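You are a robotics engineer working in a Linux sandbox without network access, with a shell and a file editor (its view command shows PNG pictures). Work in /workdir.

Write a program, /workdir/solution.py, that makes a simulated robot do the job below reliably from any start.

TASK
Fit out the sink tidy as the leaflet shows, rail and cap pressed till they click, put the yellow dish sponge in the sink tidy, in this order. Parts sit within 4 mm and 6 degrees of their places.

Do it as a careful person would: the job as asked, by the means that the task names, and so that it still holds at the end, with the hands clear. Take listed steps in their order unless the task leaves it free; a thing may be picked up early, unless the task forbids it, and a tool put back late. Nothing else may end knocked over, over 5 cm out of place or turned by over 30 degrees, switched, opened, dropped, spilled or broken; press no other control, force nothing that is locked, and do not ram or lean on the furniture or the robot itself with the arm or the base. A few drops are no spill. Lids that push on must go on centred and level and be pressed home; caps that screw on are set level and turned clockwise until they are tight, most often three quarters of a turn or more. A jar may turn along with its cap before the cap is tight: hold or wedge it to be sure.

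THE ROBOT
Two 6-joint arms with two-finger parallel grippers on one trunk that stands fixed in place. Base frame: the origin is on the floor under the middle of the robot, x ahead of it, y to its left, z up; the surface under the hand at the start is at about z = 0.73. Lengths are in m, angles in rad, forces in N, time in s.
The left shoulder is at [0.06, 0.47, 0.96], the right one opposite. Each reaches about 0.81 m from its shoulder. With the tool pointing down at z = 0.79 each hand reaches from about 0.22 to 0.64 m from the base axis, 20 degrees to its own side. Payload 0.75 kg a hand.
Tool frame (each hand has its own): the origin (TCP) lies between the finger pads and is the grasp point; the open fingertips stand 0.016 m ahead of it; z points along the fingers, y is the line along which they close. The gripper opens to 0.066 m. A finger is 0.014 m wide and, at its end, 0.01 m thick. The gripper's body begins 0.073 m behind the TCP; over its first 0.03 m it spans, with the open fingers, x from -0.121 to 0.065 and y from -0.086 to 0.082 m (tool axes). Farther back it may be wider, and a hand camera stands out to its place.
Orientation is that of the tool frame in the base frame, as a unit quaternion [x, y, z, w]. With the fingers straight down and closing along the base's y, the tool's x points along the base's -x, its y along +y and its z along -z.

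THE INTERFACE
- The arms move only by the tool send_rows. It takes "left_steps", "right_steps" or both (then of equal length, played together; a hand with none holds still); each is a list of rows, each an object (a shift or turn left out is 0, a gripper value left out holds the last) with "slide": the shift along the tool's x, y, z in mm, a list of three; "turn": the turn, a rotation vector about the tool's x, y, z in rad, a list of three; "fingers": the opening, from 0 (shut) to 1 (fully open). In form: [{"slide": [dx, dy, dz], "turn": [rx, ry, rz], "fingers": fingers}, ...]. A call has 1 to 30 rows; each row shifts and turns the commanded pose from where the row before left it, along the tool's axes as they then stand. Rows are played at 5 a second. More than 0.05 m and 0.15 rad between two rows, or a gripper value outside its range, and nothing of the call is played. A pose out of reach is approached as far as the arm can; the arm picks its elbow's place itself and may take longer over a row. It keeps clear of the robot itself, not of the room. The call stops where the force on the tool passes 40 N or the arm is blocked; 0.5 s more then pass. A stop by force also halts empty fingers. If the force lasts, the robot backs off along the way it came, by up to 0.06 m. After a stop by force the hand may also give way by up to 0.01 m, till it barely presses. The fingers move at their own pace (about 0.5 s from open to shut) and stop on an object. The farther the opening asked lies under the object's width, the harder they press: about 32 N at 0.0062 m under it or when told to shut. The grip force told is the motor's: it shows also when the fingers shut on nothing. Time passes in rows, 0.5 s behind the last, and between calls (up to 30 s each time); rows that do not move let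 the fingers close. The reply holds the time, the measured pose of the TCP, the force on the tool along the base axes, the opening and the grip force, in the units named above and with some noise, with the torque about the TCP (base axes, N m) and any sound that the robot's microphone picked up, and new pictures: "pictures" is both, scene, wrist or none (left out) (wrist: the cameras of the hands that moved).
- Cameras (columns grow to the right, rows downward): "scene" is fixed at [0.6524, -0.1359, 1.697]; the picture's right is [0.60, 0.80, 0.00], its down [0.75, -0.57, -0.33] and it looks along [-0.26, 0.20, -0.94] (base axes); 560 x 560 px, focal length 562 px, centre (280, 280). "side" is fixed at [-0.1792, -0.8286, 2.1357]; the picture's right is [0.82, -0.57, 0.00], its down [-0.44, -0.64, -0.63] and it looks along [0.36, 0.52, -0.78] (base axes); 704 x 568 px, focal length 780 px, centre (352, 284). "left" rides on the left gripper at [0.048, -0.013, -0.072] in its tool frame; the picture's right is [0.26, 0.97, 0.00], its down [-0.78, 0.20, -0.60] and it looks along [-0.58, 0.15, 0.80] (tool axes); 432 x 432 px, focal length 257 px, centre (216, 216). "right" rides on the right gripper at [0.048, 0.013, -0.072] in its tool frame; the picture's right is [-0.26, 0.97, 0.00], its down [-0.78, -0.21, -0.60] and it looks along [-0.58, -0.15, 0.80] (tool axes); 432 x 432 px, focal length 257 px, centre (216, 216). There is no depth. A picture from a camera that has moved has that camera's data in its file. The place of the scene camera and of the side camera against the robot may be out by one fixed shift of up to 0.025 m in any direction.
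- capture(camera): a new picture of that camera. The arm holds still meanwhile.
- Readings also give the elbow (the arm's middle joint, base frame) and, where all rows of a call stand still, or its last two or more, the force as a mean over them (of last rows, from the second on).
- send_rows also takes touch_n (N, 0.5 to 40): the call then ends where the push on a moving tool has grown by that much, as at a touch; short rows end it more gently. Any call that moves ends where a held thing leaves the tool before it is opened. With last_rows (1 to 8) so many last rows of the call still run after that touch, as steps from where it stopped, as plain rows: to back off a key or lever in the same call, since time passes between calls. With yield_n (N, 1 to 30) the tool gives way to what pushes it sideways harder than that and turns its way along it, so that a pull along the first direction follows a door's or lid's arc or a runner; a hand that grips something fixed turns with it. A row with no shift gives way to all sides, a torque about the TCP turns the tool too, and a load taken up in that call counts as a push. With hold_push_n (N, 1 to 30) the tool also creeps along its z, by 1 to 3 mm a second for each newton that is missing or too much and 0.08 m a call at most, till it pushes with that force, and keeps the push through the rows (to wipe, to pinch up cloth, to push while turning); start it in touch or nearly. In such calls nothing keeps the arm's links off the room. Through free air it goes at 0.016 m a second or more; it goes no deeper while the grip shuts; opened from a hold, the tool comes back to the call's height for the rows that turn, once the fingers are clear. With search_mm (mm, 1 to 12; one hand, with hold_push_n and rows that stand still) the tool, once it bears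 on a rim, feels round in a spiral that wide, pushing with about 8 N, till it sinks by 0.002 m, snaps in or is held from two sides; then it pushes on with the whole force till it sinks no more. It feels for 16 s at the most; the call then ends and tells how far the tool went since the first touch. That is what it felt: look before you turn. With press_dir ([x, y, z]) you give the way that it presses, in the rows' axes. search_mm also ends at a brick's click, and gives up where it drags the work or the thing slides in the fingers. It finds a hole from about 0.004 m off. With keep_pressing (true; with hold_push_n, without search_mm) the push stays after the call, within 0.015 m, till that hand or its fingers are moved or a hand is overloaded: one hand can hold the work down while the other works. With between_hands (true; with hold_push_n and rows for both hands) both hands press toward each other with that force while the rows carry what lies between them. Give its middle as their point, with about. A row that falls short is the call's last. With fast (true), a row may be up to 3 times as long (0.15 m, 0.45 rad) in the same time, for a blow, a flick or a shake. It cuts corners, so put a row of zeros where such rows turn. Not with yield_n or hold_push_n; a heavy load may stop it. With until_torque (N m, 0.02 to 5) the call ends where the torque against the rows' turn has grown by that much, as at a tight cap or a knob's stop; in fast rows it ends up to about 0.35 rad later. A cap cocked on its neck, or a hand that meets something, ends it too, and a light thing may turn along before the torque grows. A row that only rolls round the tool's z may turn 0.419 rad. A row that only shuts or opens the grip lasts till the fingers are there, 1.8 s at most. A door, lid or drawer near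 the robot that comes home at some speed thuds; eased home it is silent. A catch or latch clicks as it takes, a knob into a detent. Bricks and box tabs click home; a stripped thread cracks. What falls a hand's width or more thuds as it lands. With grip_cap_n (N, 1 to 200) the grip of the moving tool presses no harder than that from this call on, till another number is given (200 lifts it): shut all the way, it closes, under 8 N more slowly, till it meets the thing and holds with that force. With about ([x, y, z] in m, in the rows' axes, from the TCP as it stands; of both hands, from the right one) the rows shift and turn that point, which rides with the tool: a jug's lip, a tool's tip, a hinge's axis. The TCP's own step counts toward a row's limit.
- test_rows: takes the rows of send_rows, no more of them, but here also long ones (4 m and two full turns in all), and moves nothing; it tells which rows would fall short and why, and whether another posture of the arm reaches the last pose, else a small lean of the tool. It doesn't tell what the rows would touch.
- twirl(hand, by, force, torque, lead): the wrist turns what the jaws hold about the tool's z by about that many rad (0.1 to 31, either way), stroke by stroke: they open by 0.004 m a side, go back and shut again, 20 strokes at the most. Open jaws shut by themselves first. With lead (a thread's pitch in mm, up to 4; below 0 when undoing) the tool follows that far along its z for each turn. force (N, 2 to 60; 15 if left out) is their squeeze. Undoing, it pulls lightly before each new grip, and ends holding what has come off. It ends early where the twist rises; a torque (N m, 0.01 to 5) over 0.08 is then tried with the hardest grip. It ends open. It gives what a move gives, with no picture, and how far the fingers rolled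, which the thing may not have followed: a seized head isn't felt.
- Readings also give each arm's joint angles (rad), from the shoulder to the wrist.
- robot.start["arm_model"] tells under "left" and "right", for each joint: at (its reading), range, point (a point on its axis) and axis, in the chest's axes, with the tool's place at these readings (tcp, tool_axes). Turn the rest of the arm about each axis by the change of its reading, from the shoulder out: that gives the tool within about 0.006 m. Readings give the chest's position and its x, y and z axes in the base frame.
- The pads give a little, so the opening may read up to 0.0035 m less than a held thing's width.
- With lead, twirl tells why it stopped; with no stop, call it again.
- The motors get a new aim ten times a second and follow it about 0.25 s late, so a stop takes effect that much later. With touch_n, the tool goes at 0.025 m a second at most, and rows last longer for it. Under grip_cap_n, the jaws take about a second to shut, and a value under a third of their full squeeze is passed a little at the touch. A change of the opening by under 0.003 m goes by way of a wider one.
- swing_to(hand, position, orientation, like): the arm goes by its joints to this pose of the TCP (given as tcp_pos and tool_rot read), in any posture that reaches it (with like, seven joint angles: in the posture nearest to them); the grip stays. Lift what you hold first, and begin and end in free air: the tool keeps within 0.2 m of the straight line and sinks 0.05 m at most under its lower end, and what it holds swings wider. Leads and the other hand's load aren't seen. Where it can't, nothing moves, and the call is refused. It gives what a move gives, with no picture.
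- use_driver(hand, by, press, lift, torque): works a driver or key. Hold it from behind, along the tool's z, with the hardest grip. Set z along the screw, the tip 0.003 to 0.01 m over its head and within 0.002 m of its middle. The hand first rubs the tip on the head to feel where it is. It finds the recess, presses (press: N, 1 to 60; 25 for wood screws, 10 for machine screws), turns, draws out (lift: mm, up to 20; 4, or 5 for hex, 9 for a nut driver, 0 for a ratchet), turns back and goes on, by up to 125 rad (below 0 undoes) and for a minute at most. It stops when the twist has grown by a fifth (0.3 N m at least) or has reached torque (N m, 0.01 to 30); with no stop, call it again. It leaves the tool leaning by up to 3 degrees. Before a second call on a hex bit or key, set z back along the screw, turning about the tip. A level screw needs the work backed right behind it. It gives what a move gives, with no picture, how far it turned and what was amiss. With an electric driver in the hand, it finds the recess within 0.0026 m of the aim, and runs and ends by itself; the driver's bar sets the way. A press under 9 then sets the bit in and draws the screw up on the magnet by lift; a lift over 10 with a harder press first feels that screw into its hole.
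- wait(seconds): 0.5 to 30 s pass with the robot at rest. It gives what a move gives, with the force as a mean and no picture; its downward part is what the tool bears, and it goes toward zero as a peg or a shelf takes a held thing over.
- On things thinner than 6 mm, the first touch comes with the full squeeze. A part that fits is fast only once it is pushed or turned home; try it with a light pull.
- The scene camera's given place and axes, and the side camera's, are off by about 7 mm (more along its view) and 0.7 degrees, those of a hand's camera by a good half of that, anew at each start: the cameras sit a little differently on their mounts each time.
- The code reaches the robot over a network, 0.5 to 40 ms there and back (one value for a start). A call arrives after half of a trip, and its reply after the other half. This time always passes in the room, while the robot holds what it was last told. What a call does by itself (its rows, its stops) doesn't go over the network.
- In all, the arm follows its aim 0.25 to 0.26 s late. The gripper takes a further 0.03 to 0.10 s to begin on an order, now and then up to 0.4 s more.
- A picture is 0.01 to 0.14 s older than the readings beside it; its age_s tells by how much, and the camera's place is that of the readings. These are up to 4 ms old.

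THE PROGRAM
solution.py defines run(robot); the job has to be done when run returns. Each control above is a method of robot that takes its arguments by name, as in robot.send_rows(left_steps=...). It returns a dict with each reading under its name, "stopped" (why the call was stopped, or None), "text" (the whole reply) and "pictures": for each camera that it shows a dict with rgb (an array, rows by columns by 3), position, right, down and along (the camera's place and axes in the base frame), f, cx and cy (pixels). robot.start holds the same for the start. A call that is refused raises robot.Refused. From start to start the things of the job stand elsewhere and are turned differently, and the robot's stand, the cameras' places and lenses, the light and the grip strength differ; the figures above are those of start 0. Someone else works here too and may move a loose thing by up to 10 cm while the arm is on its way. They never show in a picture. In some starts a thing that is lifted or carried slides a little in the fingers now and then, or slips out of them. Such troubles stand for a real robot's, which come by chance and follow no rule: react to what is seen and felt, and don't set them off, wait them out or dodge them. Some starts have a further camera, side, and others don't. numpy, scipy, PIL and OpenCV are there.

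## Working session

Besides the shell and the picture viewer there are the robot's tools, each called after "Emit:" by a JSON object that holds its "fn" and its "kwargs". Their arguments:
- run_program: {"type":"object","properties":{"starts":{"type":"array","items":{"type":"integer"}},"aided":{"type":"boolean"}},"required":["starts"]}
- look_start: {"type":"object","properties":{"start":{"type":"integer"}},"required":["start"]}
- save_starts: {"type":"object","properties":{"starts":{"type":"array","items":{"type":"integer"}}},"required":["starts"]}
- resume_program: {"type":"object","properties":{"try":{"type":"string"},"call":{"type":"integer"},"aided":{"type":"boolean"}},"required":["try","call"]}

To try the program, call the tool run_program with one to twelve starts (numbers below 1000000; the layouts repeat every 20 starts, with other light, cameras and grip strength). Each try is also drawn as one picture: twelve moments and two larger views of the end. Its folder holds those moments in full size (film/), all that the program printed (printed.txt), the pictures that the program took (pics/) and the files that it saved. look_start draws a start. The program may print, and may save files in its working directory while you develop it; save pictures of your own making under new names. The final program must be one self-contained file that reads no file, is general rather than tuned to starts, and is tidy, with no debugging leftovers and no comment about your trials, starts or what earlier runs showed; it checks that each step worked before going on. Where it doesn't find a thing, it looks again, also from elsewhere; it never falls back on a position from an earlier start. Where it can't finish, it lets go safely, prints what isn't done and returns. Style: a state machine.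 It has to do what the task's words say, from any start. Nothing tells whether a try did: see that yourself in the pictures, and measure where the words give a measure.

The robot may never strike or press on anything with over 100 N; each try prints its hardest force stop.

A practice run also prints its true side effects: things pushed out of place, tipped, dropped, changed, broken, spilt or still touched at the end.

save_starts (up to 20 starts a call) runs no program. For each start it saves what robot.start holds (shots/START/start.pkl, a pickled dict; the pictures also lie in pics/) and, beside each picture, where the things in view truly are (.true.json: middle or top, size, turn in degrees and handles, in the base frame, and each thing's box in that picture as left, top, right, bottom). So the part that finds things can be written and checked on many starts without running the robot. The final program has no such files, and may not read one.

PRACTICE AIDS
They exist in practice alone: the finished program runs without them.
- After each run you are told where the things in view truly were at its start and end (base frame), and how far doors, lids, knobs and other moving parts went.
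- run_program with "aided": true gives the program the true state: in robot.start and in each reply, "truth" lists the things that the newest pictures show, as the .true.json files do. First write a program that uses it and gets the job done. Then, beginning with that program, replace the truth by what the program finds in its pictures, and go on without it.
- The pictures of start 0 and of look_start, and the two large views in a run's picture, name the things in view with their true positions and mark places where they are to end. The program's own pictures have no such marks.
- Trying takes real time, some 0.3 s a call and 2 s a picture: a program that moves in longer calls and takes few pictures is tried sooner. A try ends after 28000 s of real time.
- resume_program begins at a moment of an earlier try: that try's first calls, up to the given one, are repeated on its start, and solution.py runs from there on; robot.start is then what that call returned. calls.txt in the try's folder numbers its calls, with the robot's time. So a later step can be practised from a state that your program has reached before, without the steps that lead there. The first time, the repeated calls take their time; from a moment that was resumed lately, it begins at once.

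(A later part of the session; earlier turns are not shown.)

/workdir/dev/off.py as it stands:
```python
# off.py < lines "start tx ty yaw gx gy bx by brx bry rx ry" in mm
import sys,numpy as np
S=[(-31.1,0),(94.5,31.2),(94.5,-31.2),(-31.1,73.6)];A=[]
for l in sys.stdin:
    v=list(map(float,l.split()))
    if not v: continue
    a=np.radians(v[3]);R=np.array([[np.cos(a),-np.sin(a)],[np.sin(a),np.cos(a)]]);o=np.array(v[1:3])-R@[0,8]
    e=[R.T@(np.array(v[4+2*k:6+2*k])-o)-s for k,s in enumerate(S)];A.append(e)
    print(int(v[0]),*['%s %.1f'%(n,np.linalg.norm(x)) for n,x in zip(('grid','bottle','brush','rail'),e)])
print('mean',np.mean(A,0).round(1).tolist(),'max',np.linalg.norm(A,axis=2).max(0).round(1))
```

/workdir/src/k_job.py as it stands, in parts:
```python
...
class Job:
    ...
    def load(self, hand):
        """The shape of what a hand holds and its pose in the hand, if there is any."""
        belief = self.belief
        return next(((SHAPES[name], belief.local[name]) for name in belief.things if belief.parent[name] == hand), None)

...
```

Emit:
{"fn": "run_program", "kwargs": {"starts": [100,101,102,103,104,105,106,107,108,109,110,111]}}

```text
start 100: the program ran to its end; ended at 582 s after 368 calls; force stops 0; side effects: none; picture: runs/029_start100/film.png
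truly, at the start (base frame, m): sink tidy middle [0.382, 0.051, 0.748], turned -88.0 degrees; drain grid middle [0.56, 0.046, 0.76], turned -83.0 degrees; soap bottle middle [0.382, -0.184, 0.783], turned -16.0 degrees; pot brush middle [0.382, -0.292, 0.769], turned -169.0 degrees; cloth rail middle [0.514, -0.19, 0.799], turned -60.0 degrees; soap cap middle [0.299, -0.135, 0.743], turned 103.0 degrees; dish sponge middle [0.455, 0.321, 0.75]; sink tidy top [0.373, 0.081, 0.741], turned -88.0 degrees; steel bowl middle [0.454, 0.363, 0.767], turned -89.0 degrees; dish sponge middle [0.453, 0.405, 0.75]; leaflet middle [0.758, 0.13, 0.863], turned -87.0 degrees; rail block middle [0.514, -0.19, 0.75], turned -60.0 degrees
truly, at the end (base frame, m): sink tidy middle [0.383, 0.052, 0.748], turned -88.0 degrees; drain grid middle [0.375, 0.082, 0.765], turned -88.0 degrees; soap bottle middle [0.409, -0.042, 0.788], turned -99.0 degrees; pot brush middle [0.346, -0.044, 0.774], turned 56.0 degrees; cloth rail middle [0.447, 0.085, 0.799], turned -88.0 degrees; soap cap middle [0.409, -0.042, 0.846], turned 160.0 degrees; dish sponge middle [0.371, 0.081, 0.757]; sink tidy top [0.374, 0.082, 0.741], turned -88.0 degrees; dish sponge middle [0.453, 0.405, 0.75]; steel bowl middle [0.454, 0.363, 0.767], turned -89.0 degrees
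The tidy is fitted out and the sponge is in it.

start 101: the program ran to its end; ended at 628 s after 382 calls; force stops 0; side effects: none; picture: runs/029_start101/film.png
truly, at the start (base frame, m): sink tidy middle [0.383, -0.138, 0.748], turned -86.0 degrees; drain grid middle [0.585, -0.045, 0.76], turned 85.0 degrees; soap bottle middle [0.319, -0.343, 0.783], turned 93.0 degrees; pot brush middle [0.514, -0.234, 0.769], turned -104.0 degrees; cloth rail middle [0.603, -0.346, 0.799], turned -93.0 degrees; soap cap middle [0.515, -0.441, 0.743], turned 4.0 degrees; dish sponge middle [0.436, 0.163, 0.75]; sink tidy top [0.373, -0.108, 0.741], turned -86.0 degrees; steel bowl middle [0.432, 0.205, 0.767], turned -83.0 degrees; dish sponge middle [0.427, 0.246, 0.75]; rail block middle [0.603, -0.346, 0.75], turned -93.0 degrees; leaflet middle [0.779, -0.057, 0.863], turned -91.0 degrees
truly, at the end (base frame, m): sink tidy middle [0.383, -0.138, 0.748], turned -86.0 degrees; drain grid middle [0.373, -0.108, 0.765], turned 94.0 degrees; soap bottle middle [0.411, -0.23, 0.788], turned 71.0 degrees; pot brush middle [0.35, -0.234, 0.774], turned -14.0 degrees; cloth rail middle [0.446, -0.103, 0.799], turned -86.0 degrees; soap cap middle [0.411, -0.23, 0.846], turned -27.0 degrees; dish sponge middle [0.374, -0.097, 0.757]; sink tidy top [0.373, -0.108, 0.741], turned -86.0 degrees; dish sponge middle [0.427, 0.246, 0.75]; steel bowl middle [0.432, 0.205, 0.767], turned -83.0 degrees
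The tidy is fitted out and the sponge is in it.

start 102: the program ran to its end; ended at 555 s after 349 calls; force stops 0; side effects: none; picture: runs/029_start102/film.png
truly, at the start (base frame, m): sink tidy middle [0.353, 0.044, 0.748], turned -94.0 degrees; drain grid middle [0.519, 0.09, 0.76], turned -90.0 degrees; soap bottle middle [0.287, -0.173, 0.783], turned -168.0 degrees; pot brush middle [0.666, -0.216, 0.769], turned -129.0 degrees; cloth rail middle [0.513, -0.187, 0.799], turned -68.0 degrees; soap cap middle [0.313, -0.318, 0.743], turned -173.0 degrees; dish sponge middle [0.403, 0.328, 0.75]; sink tidy top [0.348, 0.076, 0.741], turned -94.0 degrees; rail block middle [0.513, -0.187, 0.75], turned -68.0 degrees; steel bowl middle [0.393, 0.369, 0.767], turned -77.0 degrees; dish sponge middle [0.384, 0.41, 0.75]
truly, at the end (base frame, m): sink tidy middle [0.353, 0.044, 0.748], turned -95.0 degrees; drain grid middle [0.347, 0.075, 0.765], turned -94.0 degrees; soap bottle middle [0.371, -0.05, 0.788], turned 131.0 degrees; pot brush middle [0.306, -0.048, 0.774], turned -145.0 degrees; cloth rail middle [0.421, 0.07, 0.799], turned -94.0 degrees; soap cap middle [0.371, -0.05, 0.846], turned -22.0 degrees; dish sponge middle [0.343, 0.072, 0.757]; sink tidy top [0.347, 0.076, 0.741], turned -95.0 degrees; dish sponge middle [0.384, 0.41, 0.75]; steel bowl middle [0.393, 0.369, 0.767], turned -77.0 degrees
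The tidy is fitted out and the sponge is in it.

start 103: the program ran to its end; ended at 568 s after 357 calls; force stops 0; side effects: none; picture: runs/029_start103/film.png
truly, at the start (base frame, m): sink tidy middle [0.4, -0.126, 0.748], turned -88.0 degrees; drain grid middle [0.569, -0.06, 0.76], turned -90.0 degrees; soap bottle middle [0.433, -0.405, 0.783], turned -99.0 degrees; pot brush middle [0.593, -0.445, 0.769], turned 23.0 degrees; cloth rail middle [0.593, -0.273, 0.799], turned -85.0 degrees; soap cap middle [0.293, -0.305, 0.743], turned -60.0 degrees; dish sponge middle [0.411, 0.149, 0.75]; sink tidy top [0.39, -0.096, 0.741], turned -88.0 degrees; steel bowl middle [0.412, 0.191, 0.767], turned -92.0 degrees; rail block middle [0.593, -0.273, 0.75], turned -85.0 degrees; dish sponge middle [0.413, 0.233, 0.75]; leaflet middle [0.748, 0.063, 0.863], turned -87.0 degrees
truly, at the end (base frame, m): sink tidy middle [0.4, -0.126, 0.748], turned -87.0 degrees; drain grid middle [0.391, -0.096, 0.765], turned -87.0 degrees; soap bottle middle [0.428, -0.22, 0.788], turned -160.0 degrees; pot brush middle [0.365, -0.222, 0.774], turned 14.0 degrees; cloth rail middle [0.464, -0.092, 0.799], turned -87.0 degrees; soap cap middle [0.428, -0.22, 0.846], turned -77.0 degrees; dish sponge middle [0.391, -0.084, 0.757]; sink tidy top [0.39, -0.095, 0.741], turned -87.0 degrees; dish sponge middle [0.413, 0.233, 0.75]; steel bowl middle [0.412, 0.191, 0.767], turned -92.0 degrees
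The tidy is fitted out and the sponge is in it.

start 104: the program ran to its end; ended at 576 s after 354 calls; force stops 0; side effects: none; picture: runs/029_start104/film.png
truly, at the start (base frame, m): sink tidy middle [0.383, 0.049, 0.748], turned -92.0 degrees; drain grid middle [0.569, 0.072, 0.76], turned -85.0 degrees; soap bottle middle [0.372, -0.169, 0.783], turned 101.0 degrees; pot brush middle [0.425, -0.251, 0.769], turned 81.0 degrees; cloth rail middle [0.582, -0.196, 0.799], turned -94.0 degrees; soap cap middle [0.45, -0.136, 0.743], turned 138.0 degrees; dish sponge middle [0.452, 0.307, 0.75]; sink tidy top [0.377, 0.081, 0.741], turned -92.0 degrees; rail block middle [0.582, -0.196, 0.75], turned -94.0 degrees; steel bowl middle [0.443, 0.348, 0.767], turned -78.0 degrees
truly, at the end (base frame, m): sink tidy middle [0.384, 0.05, 0.748], turned -92.0 degrees; drain grid middle [0.377, 0.082, 0.765], turned -92.0 degrees; soap bottle middle [0.403, -0.043, 0.788], turned -144.0 degrees; pot brush middle [0.341, -0.043, 0.774], turned 128.0 degrees; cloth rail middle [0.451, 0.079, 0.799], turned -92.0 degrees; soap cap middle [0.403, -0.043, 0.846], turned -46.0 degrees; dish sponge middle [0.373, 0.079, 0.757]; sink tidy top [0.377, 0.081, 0.741], turned -92.0 degrees; dish sponge middle [0.434, 0.389, 0.75]; steel bowl middle [0.443, 0.348, 0.767], turned -78.0 degrees
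The tidy is fitted out and the sponge is in it.

start 105: the program ran to its end; ended at 591 s after 361 calls; force stops 0; side effects: none; picture: runs/029_start105/film.png
truly, at the start (base frame, m): sink tidy middle [0.438, 0.107, 0.748], turned -101.0 degrees; drain grid middle [0.615, 0.149, 0.76], turned -92.0 degrees; soap bottle middle [0.414, -0.144, 0.783], turned -69.0 degrees; pot brush middle [0.546, -0.158, 0.769], turned -59.0 degrees; cloth rail middle [0.648, -0.158, 0.799], turned -85.0 degrees; soap cap middle [0.496, -0.236, 0.743], turned 14.0 degrees; dish sponge middle [0.491, 0.381, 0.75]; sink tidy top [0.435, 0.139, 0.741], turned -101.0 degrees; steel bowl middle [0.493, 0.423, 0.767], turned -92.0 degrees; dish sponge middle [0.494, 0.465, 0.75]
truly, at the end (base frame, m): sink tidy middle [0.437, 0.106, 0.748], turned -101.0 degrees; drain grid middle [0.434, 0.138, 0.765], turned -101.0 degrees; soap bottle middle [0.441, 0.01, 0.788], turned 99.0 degrees; pot brush middle [0.379, 0.021, 0.774], turned -36.0 degrees; cloth rail middle [0.507, 0.125, 0.799], turned -101.0 degrees; soap cap middle [0.441, 0.01, 0.846], turned -123.0 degrees; dish sponge middle [0.433, 0.136, 0.757]; sink tidy top [0.435, 0.138, 0.741], turned -101.0 degrees; steel bowl middle [0.493, 0.423, 0.767], turned -92.0 degrees; dish sponge middle [0.494, 0.465, 0.75]
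The tidy is fitted out and the sponge is in it.

start 106: the program ran to its end; ended at 537 s after 332 calls; force stops 0; side effects: none; picture: runs/029_start106/film.png
truly, at the start (base frame, m): sink tidy middle [0.415, -0.054, 0.748], turned -87.0 degrees; drain grid middle [0.588, -0.034, 0.76], turned -94.0 degrees; soap bottle middle [0.425, -0.305, 0.783], turned 136.0 degrees; pot brush middle [0.454, -0.398, 0.769], turned 148.0 degrees; cloth rail middle [0.608, -0.257, 0.799], turned -81.0 degrees; soap cap middle [0.521, -0.344, 0.743], turned -174.0 degrees; dish sponge middle [0.496, 0.205, 0.75]; sink tidy top [0.405, -0.023, 0.741], turned -87.0 degrees; steel bowl middle [0.501, 0.246, 0.767], turned -97.0 degrees; rail block middle [0.608, -0.257, 0.75], turned -81.0 degrees; dish sponge middle [0.506, 0.288, 0.75]; leaflet middle [0.768, 0.062, 0.863], turned -89.0 degrees
truly, at the end (base frame, m): sink tidy middle [0.415, -0.054, 0.748], turned -87.0 degrees; drain grid middle [0.405, -0.022, 0.765], turned -87.0 degrees; soap bottle middle [0.443, -0.148, 0.788], turned 34.0 degrees; pot brush middle [0.38, -0.151, 0.774], turned -118.0 degrees; cloth rail middle [0.479, -0.019, 0.799], turned -87.0 degrees; soap cap middle [0.443, -0.148, 0.846], turned -84.0 degrees; dish sponge middle [0.408, -0.024, 0.757]; sink tidy top [0.405, -0.023, 0.741], turned -87.0 degrees; dish sponge middle [0.506, 0.288, 0.75]; steel bowl middle [0.501, 0.246, 0.767], turned -97.0 degrees
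The tidy is fitted out and the sponge is in it.

start 107: the program ran to its end; ended at 556 s after 350 calls; force stops 0; side effects: none; picture: runs/029_start107/film.png
truly, at the start (base frame, m): sink tidy middle [0.326, 0.044, 0.748], turned -88.0 degrees; drain grid middle [0.494, 0.039, 0.76], turned -85.0 degrees; soap bottle middle [0.321, -0.273, 0.783], turned -24.0 degrees; pot brush middle [0.407, -0.176, 0.769], turned -119.0 degrees; cloth rail middle [0.523, -0.227, 0.799], turned -88.0 degrees; soap cap middle [0.405, -0.251, 0.743], turned -20.0 degrees; dish sponge middle [0.382, 0.306, 0.75]; sink tidy top [0.317, 0.074, 0.741], turned -88.0 degrees; rail block middle [0.523, -0.227, 0.75], turned -88.0 degrees; steel bowl middle [0.388, 0.348, 0.767], turned -99.0 degrees; dish sponge middle [0.395, 0.389, 0.75]
truly, at the end (base frame, m): sink tidy middle [0.326, 0.044, 0.748], turned -88.0 degrees; drain grid middle [0.317, 0.074, 0.765], turned -87.0 degrees; soap bottle middle [0.354, -0.05, 0.788], turned 39.0 degrees; pot brush middle [0.291, -0.052, 0.774], turned -88.0 degrees; cloth rail middle [0.39, 0.078, 0.799], turned -87.0 degrees; soap cap middle [0.354, -0.05, 0.846], turned -168.0 degrees; dish sponge middle [0.318, 0.075, 0.757]; sink tidy top [0.317, 0.075, 0.741], turned -88.0 degrees; dish sponge middle [0.395, 0.389, 0.75]; steel bowl middle [0.388, 0.348, 0.767], turned -99.0 degrees
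The tidy is fitted out and the sponge is in it.

start 108: the program ran to its end; ended at 506 s after 329 calls; force stops 0; side effects: none; picture: runs/029_start108/film.png
truly, at the start (base frame, m): sink tidy middle [0.381, -0.093, 0.748], turned -80.0 degrees; drain grid middle [0.562, -0.057, 0.76], turned -85.0 degrees; soap bottle middle [0.353, -0.367, 0.783], turned 55.0 degrees; pot brush middle [0.316, -0.287, 0.769], turned 97.0 degrees; cloth rail middle [0.571, -0.293, 0.799], turned -54.0 degrees; soap cap middle [0.386, -0.446, 0.743], turned 162.0 degrees; dish sponge middle [0.471, 0.167, 0.75]; sink tidy top [0.367, -0.064, 0.741], turned -80.0 degrees; rail block middle [0.571, -0.293, 0.75], turned -54.0 degrees; steel bowl middle [0.462, 0.208, 0.767], turned -79.0 degrees; dish sponge middle [0.454, 0.249, 0.75]; leaflet middle [0.766, -0.051, 0.863], turned -91.0 degrees
truly, at the end (base frame, m): sink tidy middle [0.381, -0.093, 0.748], turned -79.0 degrees; drain grid middle [0.367, -0.064, 0.765], turned -80.0 degrees; soap bottle middle [0.42, -0.182, 0.788], turned 154.0 degrees; pot brush middle [0.36, -0.193, 0.774], turned -27.0 degrees; cloth rail middle [0.44, -0.051, 0.799], turned 101.0 degrees; soap cap middle [0.42, -0.182, 0.846], turned -169.0 degrees; dish sponge middle [0.368, -0.065, 0.757]; sink tidy top [0.368, -0.064, 0.741], turned -79.0 degrees; dish sponge middle [0.454, 0.249, 0.75]; steel bowl middle [0.462, 0.208, 0.767], turned -79.0 degrees; rail block middle [0.57, -0.293, 0.75], turned -54.0 degrees
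The tidy is fitted out and the sponge is in it.

start 109: the program ran to its end; ended at 526 s after 338 calls; force stops 0; side effects: none; picture: runs/029_start109/film.png
truly, at the start (base frame, m): sink tidy middle [0.371, -0.144, 0.748], turned -90.0 degrees; drain grid middle [0.538, -0.061, 0.76], turned -90.0 degrees; soap bottle middle [0.281, -0.367, 0.783], turned 80.0 degrees; pot brush middle [0.465, -0.365, 0.769], turned 14.0 degrees; cloth rail middle [0.571, -0.279, 0.799], turned -93.0 degrees; soap cap middle [0.356, -0.348, 0.743], turned 103.0 degrees; dish sponge middle [0.408, 0.147, 0.75]; sink tidy top [0.362, -0.113, 0.741], turned -90.0 degrees; steel bowl middle [0.403, 0.189, 0.767], turned -83.0 degrees; dish sponge middle [0.399, 0.23, 0.75]; rail block middle [0.571, -0.279, 0.75], turned -93.0 degrees
truly, at the end (base frame, m): sink tidy middle [0.371, -0.144, 0.748], turned -90.0 degrees; drain grid middle [0.362, -0.114, 0.765], turned -89.0 degrees; soap bottle middle [0.395, -0.239, 0.788], turned -28.0 degrees; pot brush middle [0.332, -0.239, 0.774], turned -67.0 degrees; cloth rail middle [0.436, -0.113, 0.799], turned 90.0 degrees; soap cap middle [0.395, -0.239, 0.846], turned -168.0 degrees; dish sponge middle [0.362, -0.102, 0.757]; sink tidy top [0.362, -0.113, 0.741], turned -90.0 degrees; dish sponge middle [0.399, 0.23, 0.75]; steel bowl middle [0.403, 0.189, 0.767], turned -83.0 degrees
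The tidy is fitted out and the sponge is in it.

start 110: the program ran to its end; ended at 644 s after 409 calls; force stops 0; side effects: none; picture: runs/029_start110/film.png
truly, at the start (base frame, m): sink tidy middle [0.448, -0.055, 0.748], turned -91.0 degrees; drain grid middle [0.614, 0.027, 0.76], turned -97.0 degrees; soap bottle middle [0.433, -0.291, 0.783], turned 15.0 degrees; pot brush middle [0.537, -0.307, 0.769], turned -164.0 degrees; cloth rail middle [0.638, -0.26, 0.799], turned -77.0 degrees; soap cap middle [0.622, -0.111, 0.743], turned -147.0 degrees; dish sponge middle [0.544, 0.244, 0.75]; sink tidy top [0.44, -0.024, 0.741], turned -91.0 degrees; rail block middle [0.638, -0.26, 0.75], turned -77.0 degrees
truly, at the end (base frame, m): sink tidy middle [0.448, -0.055, 0.748], turned -91.0 degrees; drain grid middle [0.44, -0.024, 0.765], turned -91.0 degrees; soap bottle middle [0.47, -0.15, 0.788], turned -135.0 degrees; pot brush middle [0.407, -0.147, 0.774], turned -113.0 degrees; cloth rail middle [0.514, -0.026, 0.799], turned -92.0 degrees; soap cap middle [0.47, -0.15, 0.846], turned 154.0 degrees; dish sponge middle [0.441, -0.024, 0.757]; sink tidy top [0.44, -0.024, 0.741], turned -91.0 degrees; dish sponge middle [0.547, 0.328, 0.75]; steel bowl middle [0.546, 0.286, 0.767], turned -92.0 degrees
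The brush is no longer in the fingers.
The tidy is fitted out and the sponge is in it.

start 111: the program ran to its end; ended at 578 s after 340 calls; force stops 0; side effects: none; picture: runs/029_start111/film.png
truly, at the start (base frame, m): sink tidy middle [0.34, -0.084, 0.748], turned 76.0 degrees; drain grid middle [0.53, -0.03, 0.76], turned 90.0 degrees; soap bottle middle [0.395, -0.289, 0.783], turned -134.0 degrees; pot brush middle [0.273, -0.308, 0.769], turned -162.0 degrees; cloth rail middle [0.56, -0.25, 0.799], turned -86.0 degrees; soap cap middle [0.484, -0.357, 0.743], turned -122.0 degrees; dish sponge middle [0.422, 0.204, 0.75]; sink tidy top [0.34, -0.116, 0.741], turned 76.0 degrees; steel bowl middle [0.415, 0.245, 0.767], turned -80.0 degrees; dish sponge middle [0.408, 0.287, 0.75]; rail block middle [0.56, -0.25, 0.75], turned -86.0 degrees; leaflet middle [0.722, 0.012, 0.863], turned -89.0 degrees
truly, at the end (base frame, m): sink tidy middle [0.34, -0.083, 0.748], turned 75.0 degrees; drain grid middle [0.341, -0.115, 0.765], turned 75.0 degrees; soap bottle middle [0.341, 0.014, 0.788], turned 72.0 degrees; pot brush middle [0.402, -0.001, 0.774], turned 140.0 degrees; cloth rail middle [0.269, -0.097, 0.799], turned -105.0 degrees; soap cap middle [0.341, 0.014, 0.846], turned 113.0 degrees; dish sponge middle [0.345, -0.102, 0.757]; sink tidy top [0.34, -0.115, 0.741], turned 75.0 degrees; dish sponge middle [0.408, 0.287, 0.75]; steel bowl middle [0.415, 0.245, 0.767], turned -80.0 degrees
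The tidy is fitted out and the sponge is in it.
```

```bash
cd /workdir && python3 dev/sum.py 029 && python3 dev/off.py <<'E'
100 383 52 -88 375 82 409 -42 346 -44 447 85
101 383 -138 -86 373 -108 411 -230 350 -234 446 -103
102 353 44 -94.5 347 75 371 -50 306 -48 421 70
103 400 -126 -87 391 -96 428 -220 365 -222 464 -92
104 384 50 -92 377 82 403 -43 341 -43 451 79
105 437 106 -101 434 138 441 10 379 21 507 125
106 415 -54 -87 405 -22 443 -148 380 -151 479 -19
107 326 44 -87.5 317 74 354 -50 291 -52 390 78
108 381 -93 -79.3 367 -64 420 -182 360 -193 440 -51
109 371 -144 -90 362 -114 395 -239 332 -239 436 -113
110 448 -55 -91.3 440 -24 470 -150 407 -147 514 -26
111 340 -83 75 341 -115 341 14 402 -1 269 -97
E
```

```text
100 | gri/l 0.9 | rai/r 1.0 | bot/r 1.3 | cap/r 0.2 | bru/r 1.2 | spo/l 2.7 END 582s 648s
101 | gri/r 0.5 | rai/r 1.2 | bot/r 1.1 | cap/r WITHDRAW@235 0.5 | bru/r 1.2 | spo/l 18.8 END 628s 699s
102 | gri/l 1.5 | rai/r 1.5 | bot/r 1.5 | cap/r 0.2 | bru/r 0.9 | spo/l 4.4 END 555s 660s
103 | gri/r MOVED@48 grid RETREAT@48 0.9 | rai/r 0.8 | bot/r 1.0 | cap/r F8 0.4 | bru/r 0.8 | spo/l 29.0 END 568s 665s
104 | gri/l 0.7 | rai/r 0.4 | bot/r 2.1 | cap/r F8 0.1 | bru/r 0.3 | spo/l 5.3? END 576s 680s
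105 | gri/l 1.4 | rai/r 0.9 | bot/r WITHDRAW@185 1.2 | cap/r F8 0.1 | bru/r 1.7 | spo/l 2.5 END 591s 696s
106 | gri/r 0.9 | rai/r 1.0 | bot/r 0.9 | cap/r F8 0.3 | bru/r 0.7 | spo/l 17.7 END 537s 618s
107 | gri/l 1.4 | rai/r 0.9 | bot/r 1.0 | cap/r 0.7 | bru/r 0.9 | spo/l 18.9 END 556s 673s
108 | gri/r 0.5 | rai/r 0.4 | bot/r 1.6 | cap/r F8 0.9 | bru/r 1.3 | spo/l 19.4 END 506s 581s
109 | gri/r 0.8 | rai/r 1.4 | bot/r 1.1 | cap/r F8 0.2 | bru/r 0.8 | spo/l 28.4 END 526s 598s
110 | gri/l 0.5 | rai/r 0.9 | bot/r 1.5 | cap/r F8 0.2 | bot/r 1.3 | bru/r SLIP@302 2.4 | spo/l 19.3 END 644s 698s
111 MOVED@35 grid | gri/l 0.7 | rai/r 1.5 | bot/r 1.0 | cap/r F8 0.9 | bru/r 1.0 | spo/l 28.9 END 578s 719s
100 grid 1.3 bottle 0.6 brush 1.1 rail 0.6
101 grid 0.5 bottle 1.9 brush 1.1 rail 0.7
102 grid 0.8 bottle 3.1 brush 1.0 rail 0.2
103 grid 0.9 bottle 0.9 brush 0.9 rail 0.5
104 grid 0.6 bottle 2.4 brush 0.5 rail 0.4
105 grid 1.1 bottle 1.4 brush 1.5 rail 1.0
106 grid 1.4 bottle 0.9 brush 1.0 rail 0.5
107 grid 0.8 bottle 0.9 brush 0.1 rail 0.2
108 grid 0.4 bottle 1.4 brush 0.1 rail 0.8
109 grid 1.5 bottle 0.9 brush 0.5 rail 0.6
110 grid 0.8 bottle 0.9 brush 1.6 rail 0.7
111 grid 1.3 bottle 1.1 brush 0.9 rail 1.0
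mean [[0.3, -0.3], [-0.3, -0.0], [-0.0, -0.4], [0.0, -0.2]] max [1.5 3.1 1.6 1. ]
```

View /workdir/runs/029_start110/film.png

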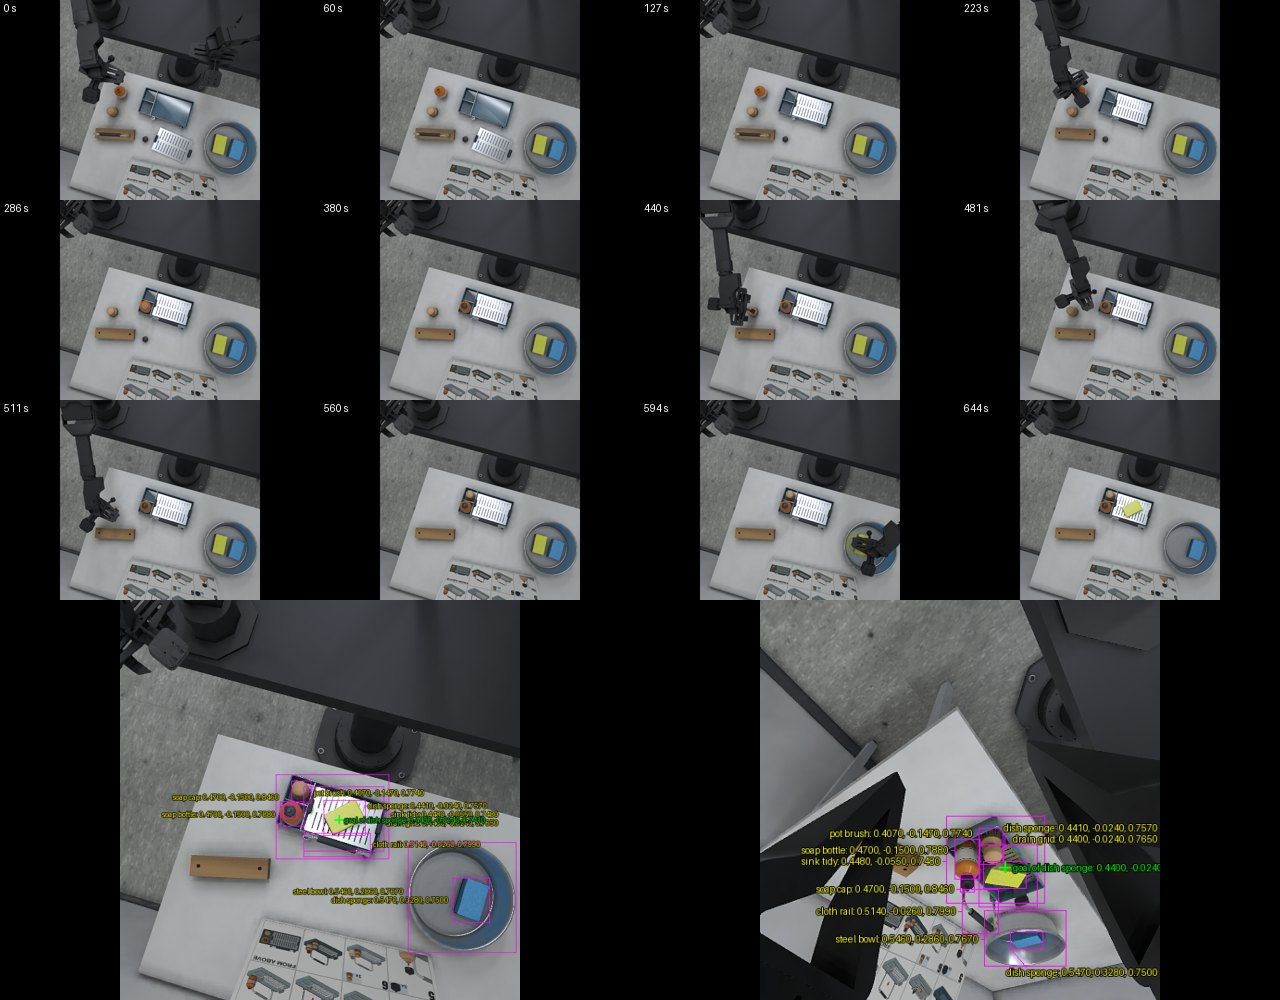

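```bash
cd /workdir && ./lg 029_start110 205 300 'look#|arrive|support' | cut -c1-150 | head -70; echo; ./lg 029_start104 335 360 'look#|arrive' | cut -c1-170
```

```text
205 STATE take cap right
209 before shut [-1.7 -0.3 -0.0 -0.1 0.2 0.4] open 36.20
210 width 26.70
210 STATE lift cap right
214 STATE carry cap right
219 STATE aim cap right
230 aimed [-0.6 0.1 13.0 0.0 -0.4 -0.1] doubt 0.37
230 STATE insert cap right
231 sink 0.50 [0.4 0.5 1.2 0.2 -0.1 -0.0]
232 sink -1.00 [0.3 0.4 0.3 0.2 -0.3 0.1]
232 STATE press cap right
233 press 4 [-0.3 0.2 -0.1 0.8 0.3 -0.7] [-2.36, -3.06, 7.32] 
234 TEXT heard snap
234 press 8 [-1.0 -0.3 -0.9 1.0 0.8 -1.7] [-0.14, -1.73, 10.93] snap
237    seen [0.6 -0.1 -0.3 0.1 -0.4 -0.5]
237 STATE release cap right
239 STATE check cap right
242 RESULT cap True [0.1 -0.1 -0.2 -0.8 0.6 -0.5]
242 STATE choose cap right
247 direct bottle 0.00 right
247 STATE approach bottle right
252 STATE line_up bottle right
258 STATE take bottle right
261 before shut [-0.2 0.9 1.2 -0.7 -0.6 -0.3] open 66.00
262 width 49.90
262 STATE judge bottle right
264    seen [3.7 -2.1 0.2 0.0 0.2 1.3]
264 STATE centre bottle right
265 centre [2.9 -2.4 0.7 -0.3 -0.2 -0.1]
266 centre [-2.7 0.8 0.6 -0.2 0.2 -0.2]
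267 centre [2.5 2.2 5.1 0.3 -0.3 -0.4]
268 centre [-2.2 -1.6 0.3 -0.2 0.5 -0.2]
268 STATE judge bottle right
270    seen [-2.3 -1.7 0.3 -0.2 0.4 -0.2]
270 STATE centre bottle right
271 centre [0.7 -0.2 3.2 0.0 -0.2 -0.1]
271 STATE judge bottle right
273    seen [1.0 0.0 3.2 0.0 -0.2 0.1]
273 STATE release bottle right
275 STATE check bottle right
278 RESULT bottle True [1.1 0.7 0.3 0.1 -0.1 -0.1]
278 STATE choose bottle right
283 direct brush 0.00 right
283 STATE approach brush right
288 STATE line_up brush right
297 STATE take brush right
300 before shut [-0.4 0.1 -0.0 -0.1 0.1 -0.2] open 57.40

336 STATE check sponge left
339   support tidy 171/86 block 68/100 rail 24/87 sponge 116/50 grid 117/74 bottle 13/100 brush 24/68 cap 21/100
339   support tidy 76/85 block 68/100 rail 24/83 grid 14/100 bottle 14/100 brush 11/90 cap 21/100
339   support tidy 90/90 sponge 118/47 grid 104/73 brush 14/57
339   loose hands 0.68 0.64
339   refind sponge 0 114 0.44
339   refind sponge 0.12 116 0.47
339   refind brush 0 14 0.64
339   refind brush 0.12 12 0.67
339 RESULT sponge False [-4.0 -2.3 2.6 -1.8 -1.8 -0.3]
339 STATE seek sponge left
344   support tidy 115/87 block 68/100 rail 70/91 grid 41/68 bottle 14/100 brush 10/80 cap 21/100
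344   guess sponge None scene 1.00 [0.370 0.083 0.747] 5.81 18 0.89
344   guess sponge None scene 1.00 [0.369 0.084 0.757] 19.88 24 0.92
344   guess sponge None scene 1.00 [0.369 0.080 0.757] 18.38 24 0.92
344   guess sponge None scene 1.00 [0.370 0.081 0.758] 19.12 21 1.00
344   guess sponge None scene 1.00 [0.365 0.081 0.758] 17.76 20 1.00
344   support tidy 239/78 block 139/100 rail 168/88 grid 57/90 bottle 40/85 brush 33/67 cap 69/93 sponge 37/83
344 STATE calibrate sponge left
344 STATE choose sponge left
346   support tidy 115/90 block 68/100 rail 69/89 grid 31/100 bottle 14/100 brush 11/81 cap 21/100 sponge 21/100
346 STATE inspect sponge left
346 watch left 0.90
351   support tidy 186/94 block 68/100 rail 31/80 grid 82/55 bottle 14/100 brush 11/90 cap 21/100
351   support tidy 59/86 block 68/100 rail 24/79 grid 5/80 bottle 14/100 brush 11/90 cap 21/100
351   support tidy 126/96 rail 9/100 grid 77/55
351   loose hands 0.82 0.80
351   refind grid 0 78 0.56
351   refind grid 0.12 75 0.55
351   guess sponge None left 0.99 [0.369 0.080 0.756] 3.28 61 0.52
351   guess sponge None left 0.98 [0.368 0.076 0.763] 8.49 56 0.57
351   guess sponge None left 0.95 [0.368 0.076 0.764] 15.22 94 0.67
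351   guess sponge None left 0.94 [0.369 0.079 0.757] 0.90 48 0.81
351   guess sponge None left 0.93 [0.369 0.079 0.757] 0.80 52 0.60
351   guess sponge None left 0.93 [0.368 0.076 0.763] 6.87 60 0.63
351   guess sponge None left 0.92 [0.369 0.077 0.760] 5.08 44 0.52
351   guess sponge None left 0.92 [0.369 0.079 0.757] 1.15 47 0.68
351   guess sponge None left 0.89 [0.368 0.076 0.764] 6.07 80 0.81
351   guess sponge None left 0.89 [0.368 0.075 0.765] 12.42 101 0.63
351   guess sponge None left 0.88 [0.368 0.075 0.764] 1.68 60 0.85
351   guess sponge None left 0.88 [0.367 0.075 0.764] 1.89 61 0.84
351   guess sponge None left 0.88 [0.367 0.075 0.764] 3.03 63 0.87
351   guess sponge None left 0.75 [0.367 0.066 0.753] 91.24 32 0.56
351 STATE choose sponge left
354   support tidy 116/90 block 68/100 rail 69/89 grid 33/93 bottle 14/100 brush 11/81 cap 21/100 sponge 33/33
354   refind sponge 0 33 0.33
354   refind sponge 0.12 23 1.00
354 END real 680s
```

```bash
cd /workdir && ./lg 029_start101 222 262 'look#|arrive' | cut -c1-150; echo; ./lg 029_start105 172 210 'look#|arrive' | cut -c1-150
```

```text
225   support tidy 147/93 rail 8/87 grid 44/100 bottle 48/95 brush 24/100 cap 34/94
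225 aimed [-0.5 0.4 14.0 0.3 0.0 -0.0] doubt 0.34
225 STATE insert cap right
226 sink 0.50 [-0.2 0.5 1.0 0.3 0.1 -0.1]
227 sink -1.00 [0.1 0.8 0.5 0.5 -0.0 -0.1]
227 STATE press cap right
228 press 4 [0.4 1.1 -0.1 0.6 -0.2 -0.1] [2.37, 1.18, 10.41] 
229 press 8 [-0.0 0.8 -0.9 0.6 -0.2 -0.1] [1.91, 0.78, 12.6] 
230 press 12 [0.1 0.8 -1.0 0.6 -0.2 -0.1] [1.54, 0.96, 16.55] 
231 press 16 [-0.1 0.7 -1.1 0.6 -0.1 -0.1] [2.16, 0.75, 19.84] 
232 press 20 [-0.2 0.5 -3.2 0.5 -0.1 -0.1] [2.71, 1.69, 21.33] 
235   support tidy 150/86 grid 46/100 bottle 52/98 brush 18/100 cap 17/94
235    seen [-0.6 1.6 -1.9 0.4 0.4 -0.1]
235 STATE withdraw cap right
236 STATE call_helper cap right
236 watch left 2.34
242   support tidy 327/93 block 98/98 rail 139/83 sponge 31/96 grid 121/91 bottle 69/14 brush 41/100 cap 55/92
242   support tidy 50/86 block 69/100 rail 53/90 sponge 31/96 grid 29/100 brush 11/100
242   support tidy 278/94 block 29/93 rail 85/79 grid 90/91 bottle 69/14 brush 30/100 cap 56/92
242   loose hands 0.83 0.84
242   refind bottle 0 68 0.17
242   refind bottle 0.12 65 0.31
242 STATE aim cap right
251   support tidy 241/91 block 26/92 rail 82/76 grid 91/91 bottle 68/42 brush 23/100 cap 52/95
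251   loose hands 0.84 0.84
251   refind bottle 0 71 0.41
251   refind bottle 0.12 69 0.39
251 aimed [0.9 -0.3 13.2 -0.1 0.4 -0.2] doubt 0.33
254   support tidy 200/89 block 69/100 rail 61/94 sponge 31/96 grid 72/100 bottle 50/56 brush 32/100 cap 37/97
254   support tidy 53/79 block 69/100 rail 53/94 sponge 31/96 grid 30/100 brush 11/100
254   support tidy 146/89 rail 9/77 grid 42/100 bottle 50/56 brush 21/100 cap 37/97
254   loose hands 0.87 0.86
254   refind bottle 0 50 0.58
254   refind bottle 0.12 51 0.53
254 STATE carry cap right
260   support tidy 219/85 block 69/100 rail 51/94 sponge 31/100 grid 91/88 bottle 53/9 brush 29/100 cap 42/95
260   support tidy 57/92 block 69/100 rail 51/94 sponge 31/100 grid 37/100 brush 6/100
260   support tidy 159/84 grid 54/81 bottle 54/9 brush 24/100 cap 43/95
260   loose hands 0.75 0.75
260   refind bottle 0 54 0.09
260   refind bottle 0.12 51 0.37
260 STATE aim cap right

175   support tidy 161/91 rail 51/86 grid 26/96 bottle 154/89
175 aimed [0.8 -0.2 34.9 0.3 -0.1 -0.4] doubt 0.17
175 STATE insert bottle right
176 sink 22.00 [0.9 0.3 23.2 0.3 -0.1 -0.4]
177 sink 2.00 [1.4 1.2 2.3 0.3 -0.0 -0.4]
177 STATE judge bottle right
179   support tidy 143/86 rail 124/86 grid 21/100 bottle 116/89
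179    seen [1.2 1.8 1.9 0.1 -0.2 -0.7]
179 STATE centre bottle right
180 centre [-0.4 -1.0 2.0 -0.6 0.3 -0.2]
181 centre [0.3 1.1 0.9 0.2 -0.0 0.1]
182 centre [-1.2 -0.6 -0.1 0.0 0.1 0.2]
183 centre [3.1 1.1 7.1 0.1 -0.5 0.1]
183 STATE judge bottle right
185   support tidy 147/86 rail 109/86 grid 21/100 bottle 151/89
185    seen [4.1 2.4 7.2 0.4 -0.7 -0.1]
185 STATE withdraw bottle right
186 STATE call_helper bottle right
186 watch left 3.86
192   support tidy 339/94 block 96/100 rail 146/91 sponge 29/100 grid 90/97 bottle 246/91 brush 12/100 cap 59/100
192 STATE aim bottle right
198   support tidy 302/94 block 19/100 rail 134/92 grid 58/100 bottle 193/89 brush 2/100 cap 32/100
198 aimed [-0.1 -0.9 33.7 0.3 0.4 -0.6] doubt 0.14
198 STATE insert bottle right
199 sink 22.00 [-0.2 -0.6 22.9 0.4 0.4 -0.5]
200 sink 2.00 [0.1 0.5 3.0 0.5 0.3 -0.6]
200 STATE judge bottle right
203   support tidy 279/85 block 14/92 rail 205/89 grid 62/100 bottle 124/86 brush 2/100 cap 32/100
203    seen [-0.0 1.0 2.3 0.4 0.3 -0.8]
203 STATE release bottle right
206 STATE check bottle right
209   support tidy 231/94 block 75/100 rail 181/86 sponge 29/100 grid 72/100 bottle 72/93 brush 9/100 cap 27/100
209 RESULT bottle True [-0.7 0.5 0.8 0.1 -0.0 -2.0]
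209 STATE choose bottle right
```

```bash
cd /workdir && ./lg 029_start101 260 300 'arrive' | cut -c1-150; ./lg 029_start101 222 260 'arrive|support|refind' | grep -E "look#|TEXT"; cat dev/l3.py
```

```text
260   support tidy 219/85 block 69/100 rail 51/94 sponge 31/100 grid 91/88 bottle 53/9 brush 29/100 cap 42/95
260   support tidy 57/92 block 69/100 rail 51/94 sponge 31/100 grid 37/100 brush 6/100
260   support tidy 159/84 grid 54/81 bottle 54/9 brush 24/100 cap 43/95
260   loose hands 0.75 0.75
260   refind bottle 0 54 0.09
260   refind bottle 0.12 51 0.37
260   look#44 right scene
260 STATE aim cap right
264 TEXT heard pop
271   support tidy 161/90 grid 58/89 bottle 58/96 brush 22/100 cap 43/97
271   look#45 right
271 aimed [0.1 -1.0 12.1 0.8 0.9 -0.2] doubt 0.30
271 STATE insert cap right
272 sink 0.50 [-0.4 -0.2 0.9 0.9 0.8 -0.2]
273 sink -1.00 [0.1 0.3 0.7 1.0 0.7 -0.2]
273 STATE press cap right
274 TEXT heard snap
274 press 4 [-0.3 -0.2 -0.6 0.8 0.6 -0.2] [-0.17, -0.7, 9.77] snap
277   support tidy 158/87 grid 62/90 bottle 54/96 brush 18/100 cap 44/95
277   look#46 right
277    seen [0.0 0.2 0.5 0.2 0.5 -0.0]
277 STATE release cap right
279 STATE check cap right
282   support tidy 223/84 block 101/100 rail 52/94 sponge 31/100 grid 86/86 bottle 46/93 brush 41/100 cap 40/87
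282   look#47 right scene
282 RESULT cap True [-0.5 -0.2 0.1 0.5 -0.2 -0.1]
282 STATE choose cap right
285   support tidy 107/84 block 69/100 rail 52/96 sponge 31/100 grid 38/100 bottle 11/100 brush 11/100 cap 27/100
285   look#48 scene
287 direct brush 0.02 right
287 STATE approach brush right
292   support tidy 136/83 block 118/100 rail 52/94 sponge 31/100 grid 39/100 bottle 51/97 brush 45/100 cap 27/100
292   look#49 right scene
292 STATE line_up brush right
225   look#39 right
235   look#40 right
242   look#41 right left scene
251   look#42 right left
254   look#43 right scene
260   look#44 right scene
# l3.py run:look:cam ... whole pictures
exec(open("/workdir/dev/lib.py").read())
ims=[];lab=[]
for a in sys.argv[1:]:
    r,k,c=a.split(':');B,V,d=load_look(r,int(k))
    for v in V:
        if v.name[0] in c: outlines(B,v,B.trackable());ims.append(draw(v,2));lab.append(a)
montage(ims,cols=min(3,len(ims)),size=1500//min(3,max(2,len(ims))),labels=lab)
```

```bash
cd /workdir && ./py dev/l3.py 029_start101:40:r 029_start101:41:rl 029_start101:42:l 029_start101:44:r 029_start101:45:r
```

```text
(no output)
```

View /workdir/v/m.png

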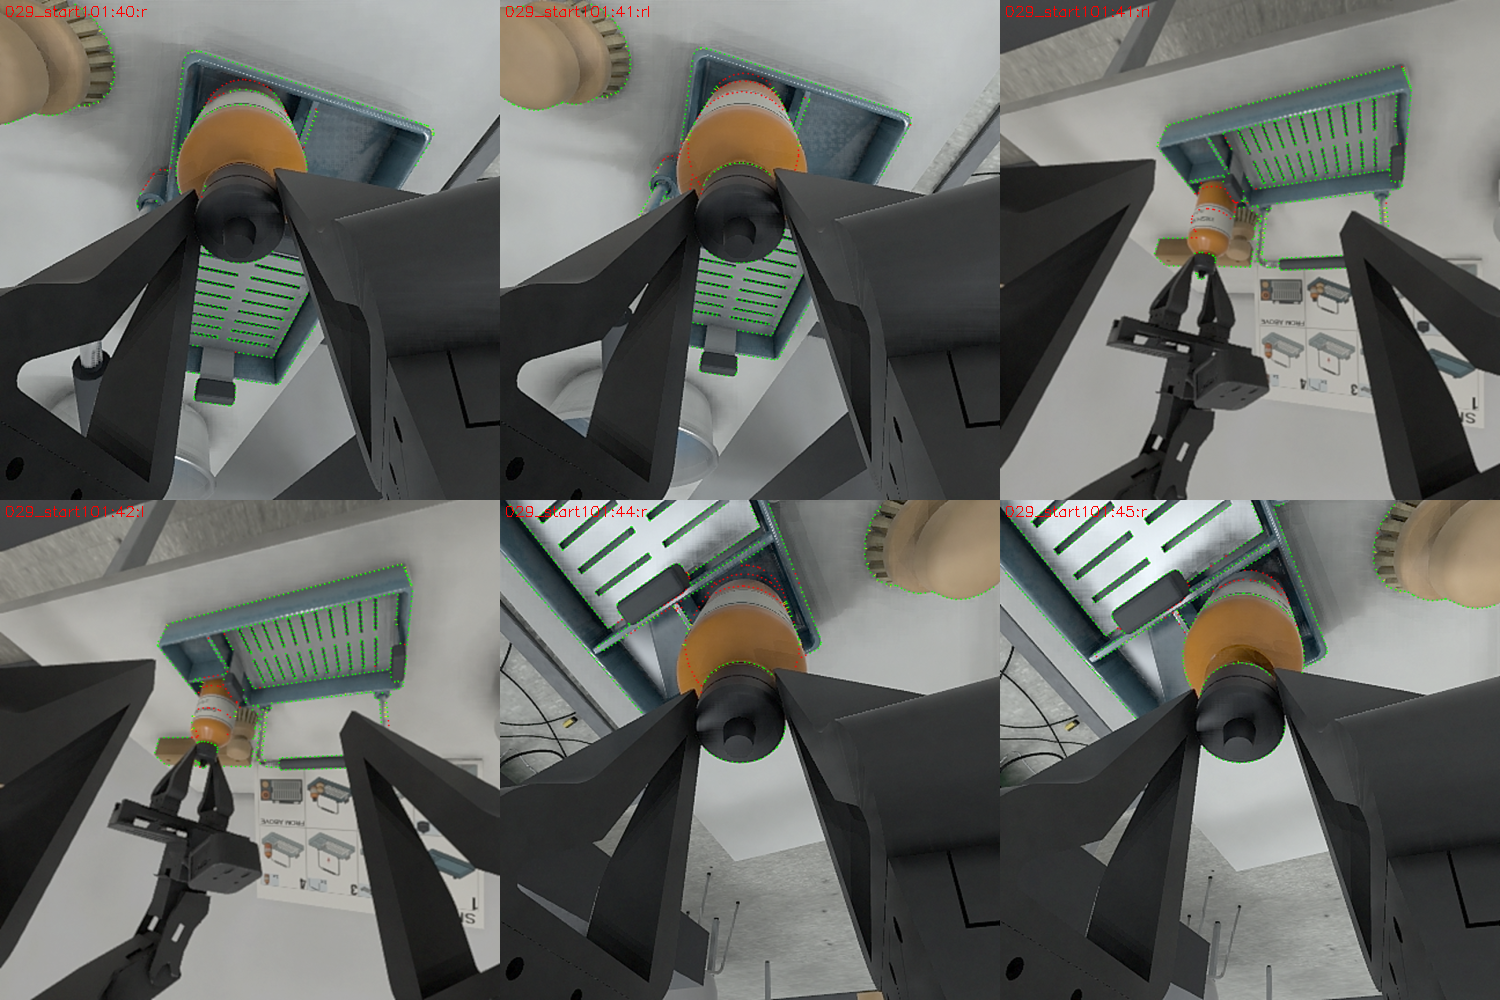

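```bash
cd /workdir && python3 - <<'E'
import pickle,re
C=pickle.load(open('runs/029_start101/calls.pkl','rb'))
for i in range(214,237):
    k,kw,r=C[i]
    print(i+1,k,len(kw.get('right_steps',[])),r.get('time_s'),r.get('right_tcp_pos'),r.get('right_wrist_force'),r.get('right_width'),r.get('heard'),r.get('stopped'))
print(C[225][2]['text'][:1500])
E
grep -h -E "heard" runs/02[3-9]*/log.txt | awk '{$1="";$2="";print}' | sort | uniq -c
```

```text
215 wait 0 340.6 [0.4115, -0.2382, 0.883] [-4.3, -4.9, 0.0] 0.0266 None None
216 capture 0 None None None None None None
217 capture 0 None None None None None None
218 send_rows 1 342.5 [0.4142, -0.2364, 0.8872] [-3.2, -1.2, -3.6] 0.0266 None None
219 send_rows 6 344.2 [0.4131, -0.2382, 0.8803] [1.0, 0.0, 2.0] 0.0266 None None
220 send_rows 9 346.6 [0.413, -0.2375, 0.8692] [0.7, -0.9, 2.1] 0.0266 None None
221 send_rows 3 347.7 [0.4133, -0.2348, 0.885] [-1.2, 0.2, -4.9] 0.0266 None None
222 send_rows 6 349.5 [0.4133, -0.2348, 0.8797] [1.2, -0.9, 1.1] 0.0266 None None
223 send_rows 9 351.8 [0.4116, -0.2342, 0.8691] [1.5, 1.7, 3.0] 0.0266 None None
224 wait 0 352.9 [0.4114, -0.2342, 0.8688] [2.3, 0.9, 3.7] 0.0266 None None
225 capture 0 None None None None None None
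226 send_rows 10 356.0 [0.4119, -0.2342, 0.8559] [2.4, 0.5, 2.8] 0.0266 None None
227 send_rows 4 357.4 [0.4121, -0.234, 0.8554] [1.2, 0.3, 8.1] 0.0266 None None
228 send_rows 4 358.7 [0.4124, -0.2337, 0.8548] [3.5, 2.4, 10.9] 0.0266 None None
229 send_rows 4 360.1 [0.412, -0.2341, 0.854] [1.7, 1.6, 13.4] 0.0266 None None
230 send_rows 4 361.4 [0.4121, -0.2341, 0.8539] [3.3, 1.1, 18.2] 0.0266 None None
231 send_rows 4 362.8 [0.412, -0.2342, 0.8538] [2.4, 1.8, 19.6] 0.0265 None None
232 send_rows 4 364.1 [0.4118, -0.2343, 0.8517] [4.1, 1.4, 21.8] 0.0262 None None
233 send_rows 8 366.3 [0.4108, -0.2348, 0.8517] [4.0, 2.0, 6.0] 0.0262 None None
234 wait 0 367.3 [0.4108, -0.2349, 0.8516] [3.1, 0.5, 5.5] 0.0262 None None
235 capture 0 None None None None None None
236 send_rows 13 371.3 [0.4099, -0.2348, 0.8767] [0.3, -0.5, -7.2] 0.0262 None None
237 send_rows 0 372.2 [0.4099, -0.2348, 0.877] [0.5, -0.7, -6.8] 0.0262 None None
time_s: 356.0
left_tcp_pos: [0.2784, 0.4499, 1.0556]
left_tool_rot: [0.574, 0.819, 0.006, 0.008]
left_wrist_force: [-0.5, -0.2, 0.0]
left_torque: [0.02, 0.01, 0.03]
left_width: 0.0659
left_gripper_force: 0.0
left_joint angles: [0.094, -0.475, 0.0, 2.042, -0.003, 1.557, -1.127]
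left_elbow: [-0.0261, 0.4787, 1.2544]
right_tcp_pos: [0.4119, -0.2342, 0.8559]
right_tool_rot: [0.873, -0.487, -0.02, -0.001]
right_wrist_force: [2.4, 0.5, 2.8]
right_torque: [-0.07, 0.05, -0.02]
right_width: 0.0266
right_gripper_force: 22.1
right_joint angles: [0.574, 0.4, 0.0, 1.726, 0.042, 1.033, -1.574]
right_elbow: [0.2041, -0.3766, 1.2136]
right joints allow a turn about the tool's z of: [4.538, -1.396]
chest position: [-0.0001, 0.0002, 0.9599]
chest axes: [[1.0, 0.0, 0.0], [0.0, 1.0, 0.0], [0.0, 0.0, 1.0]]
      1   TEXT heard pop
    109   TEXT heard snap
     14   TEXT heard thud
```

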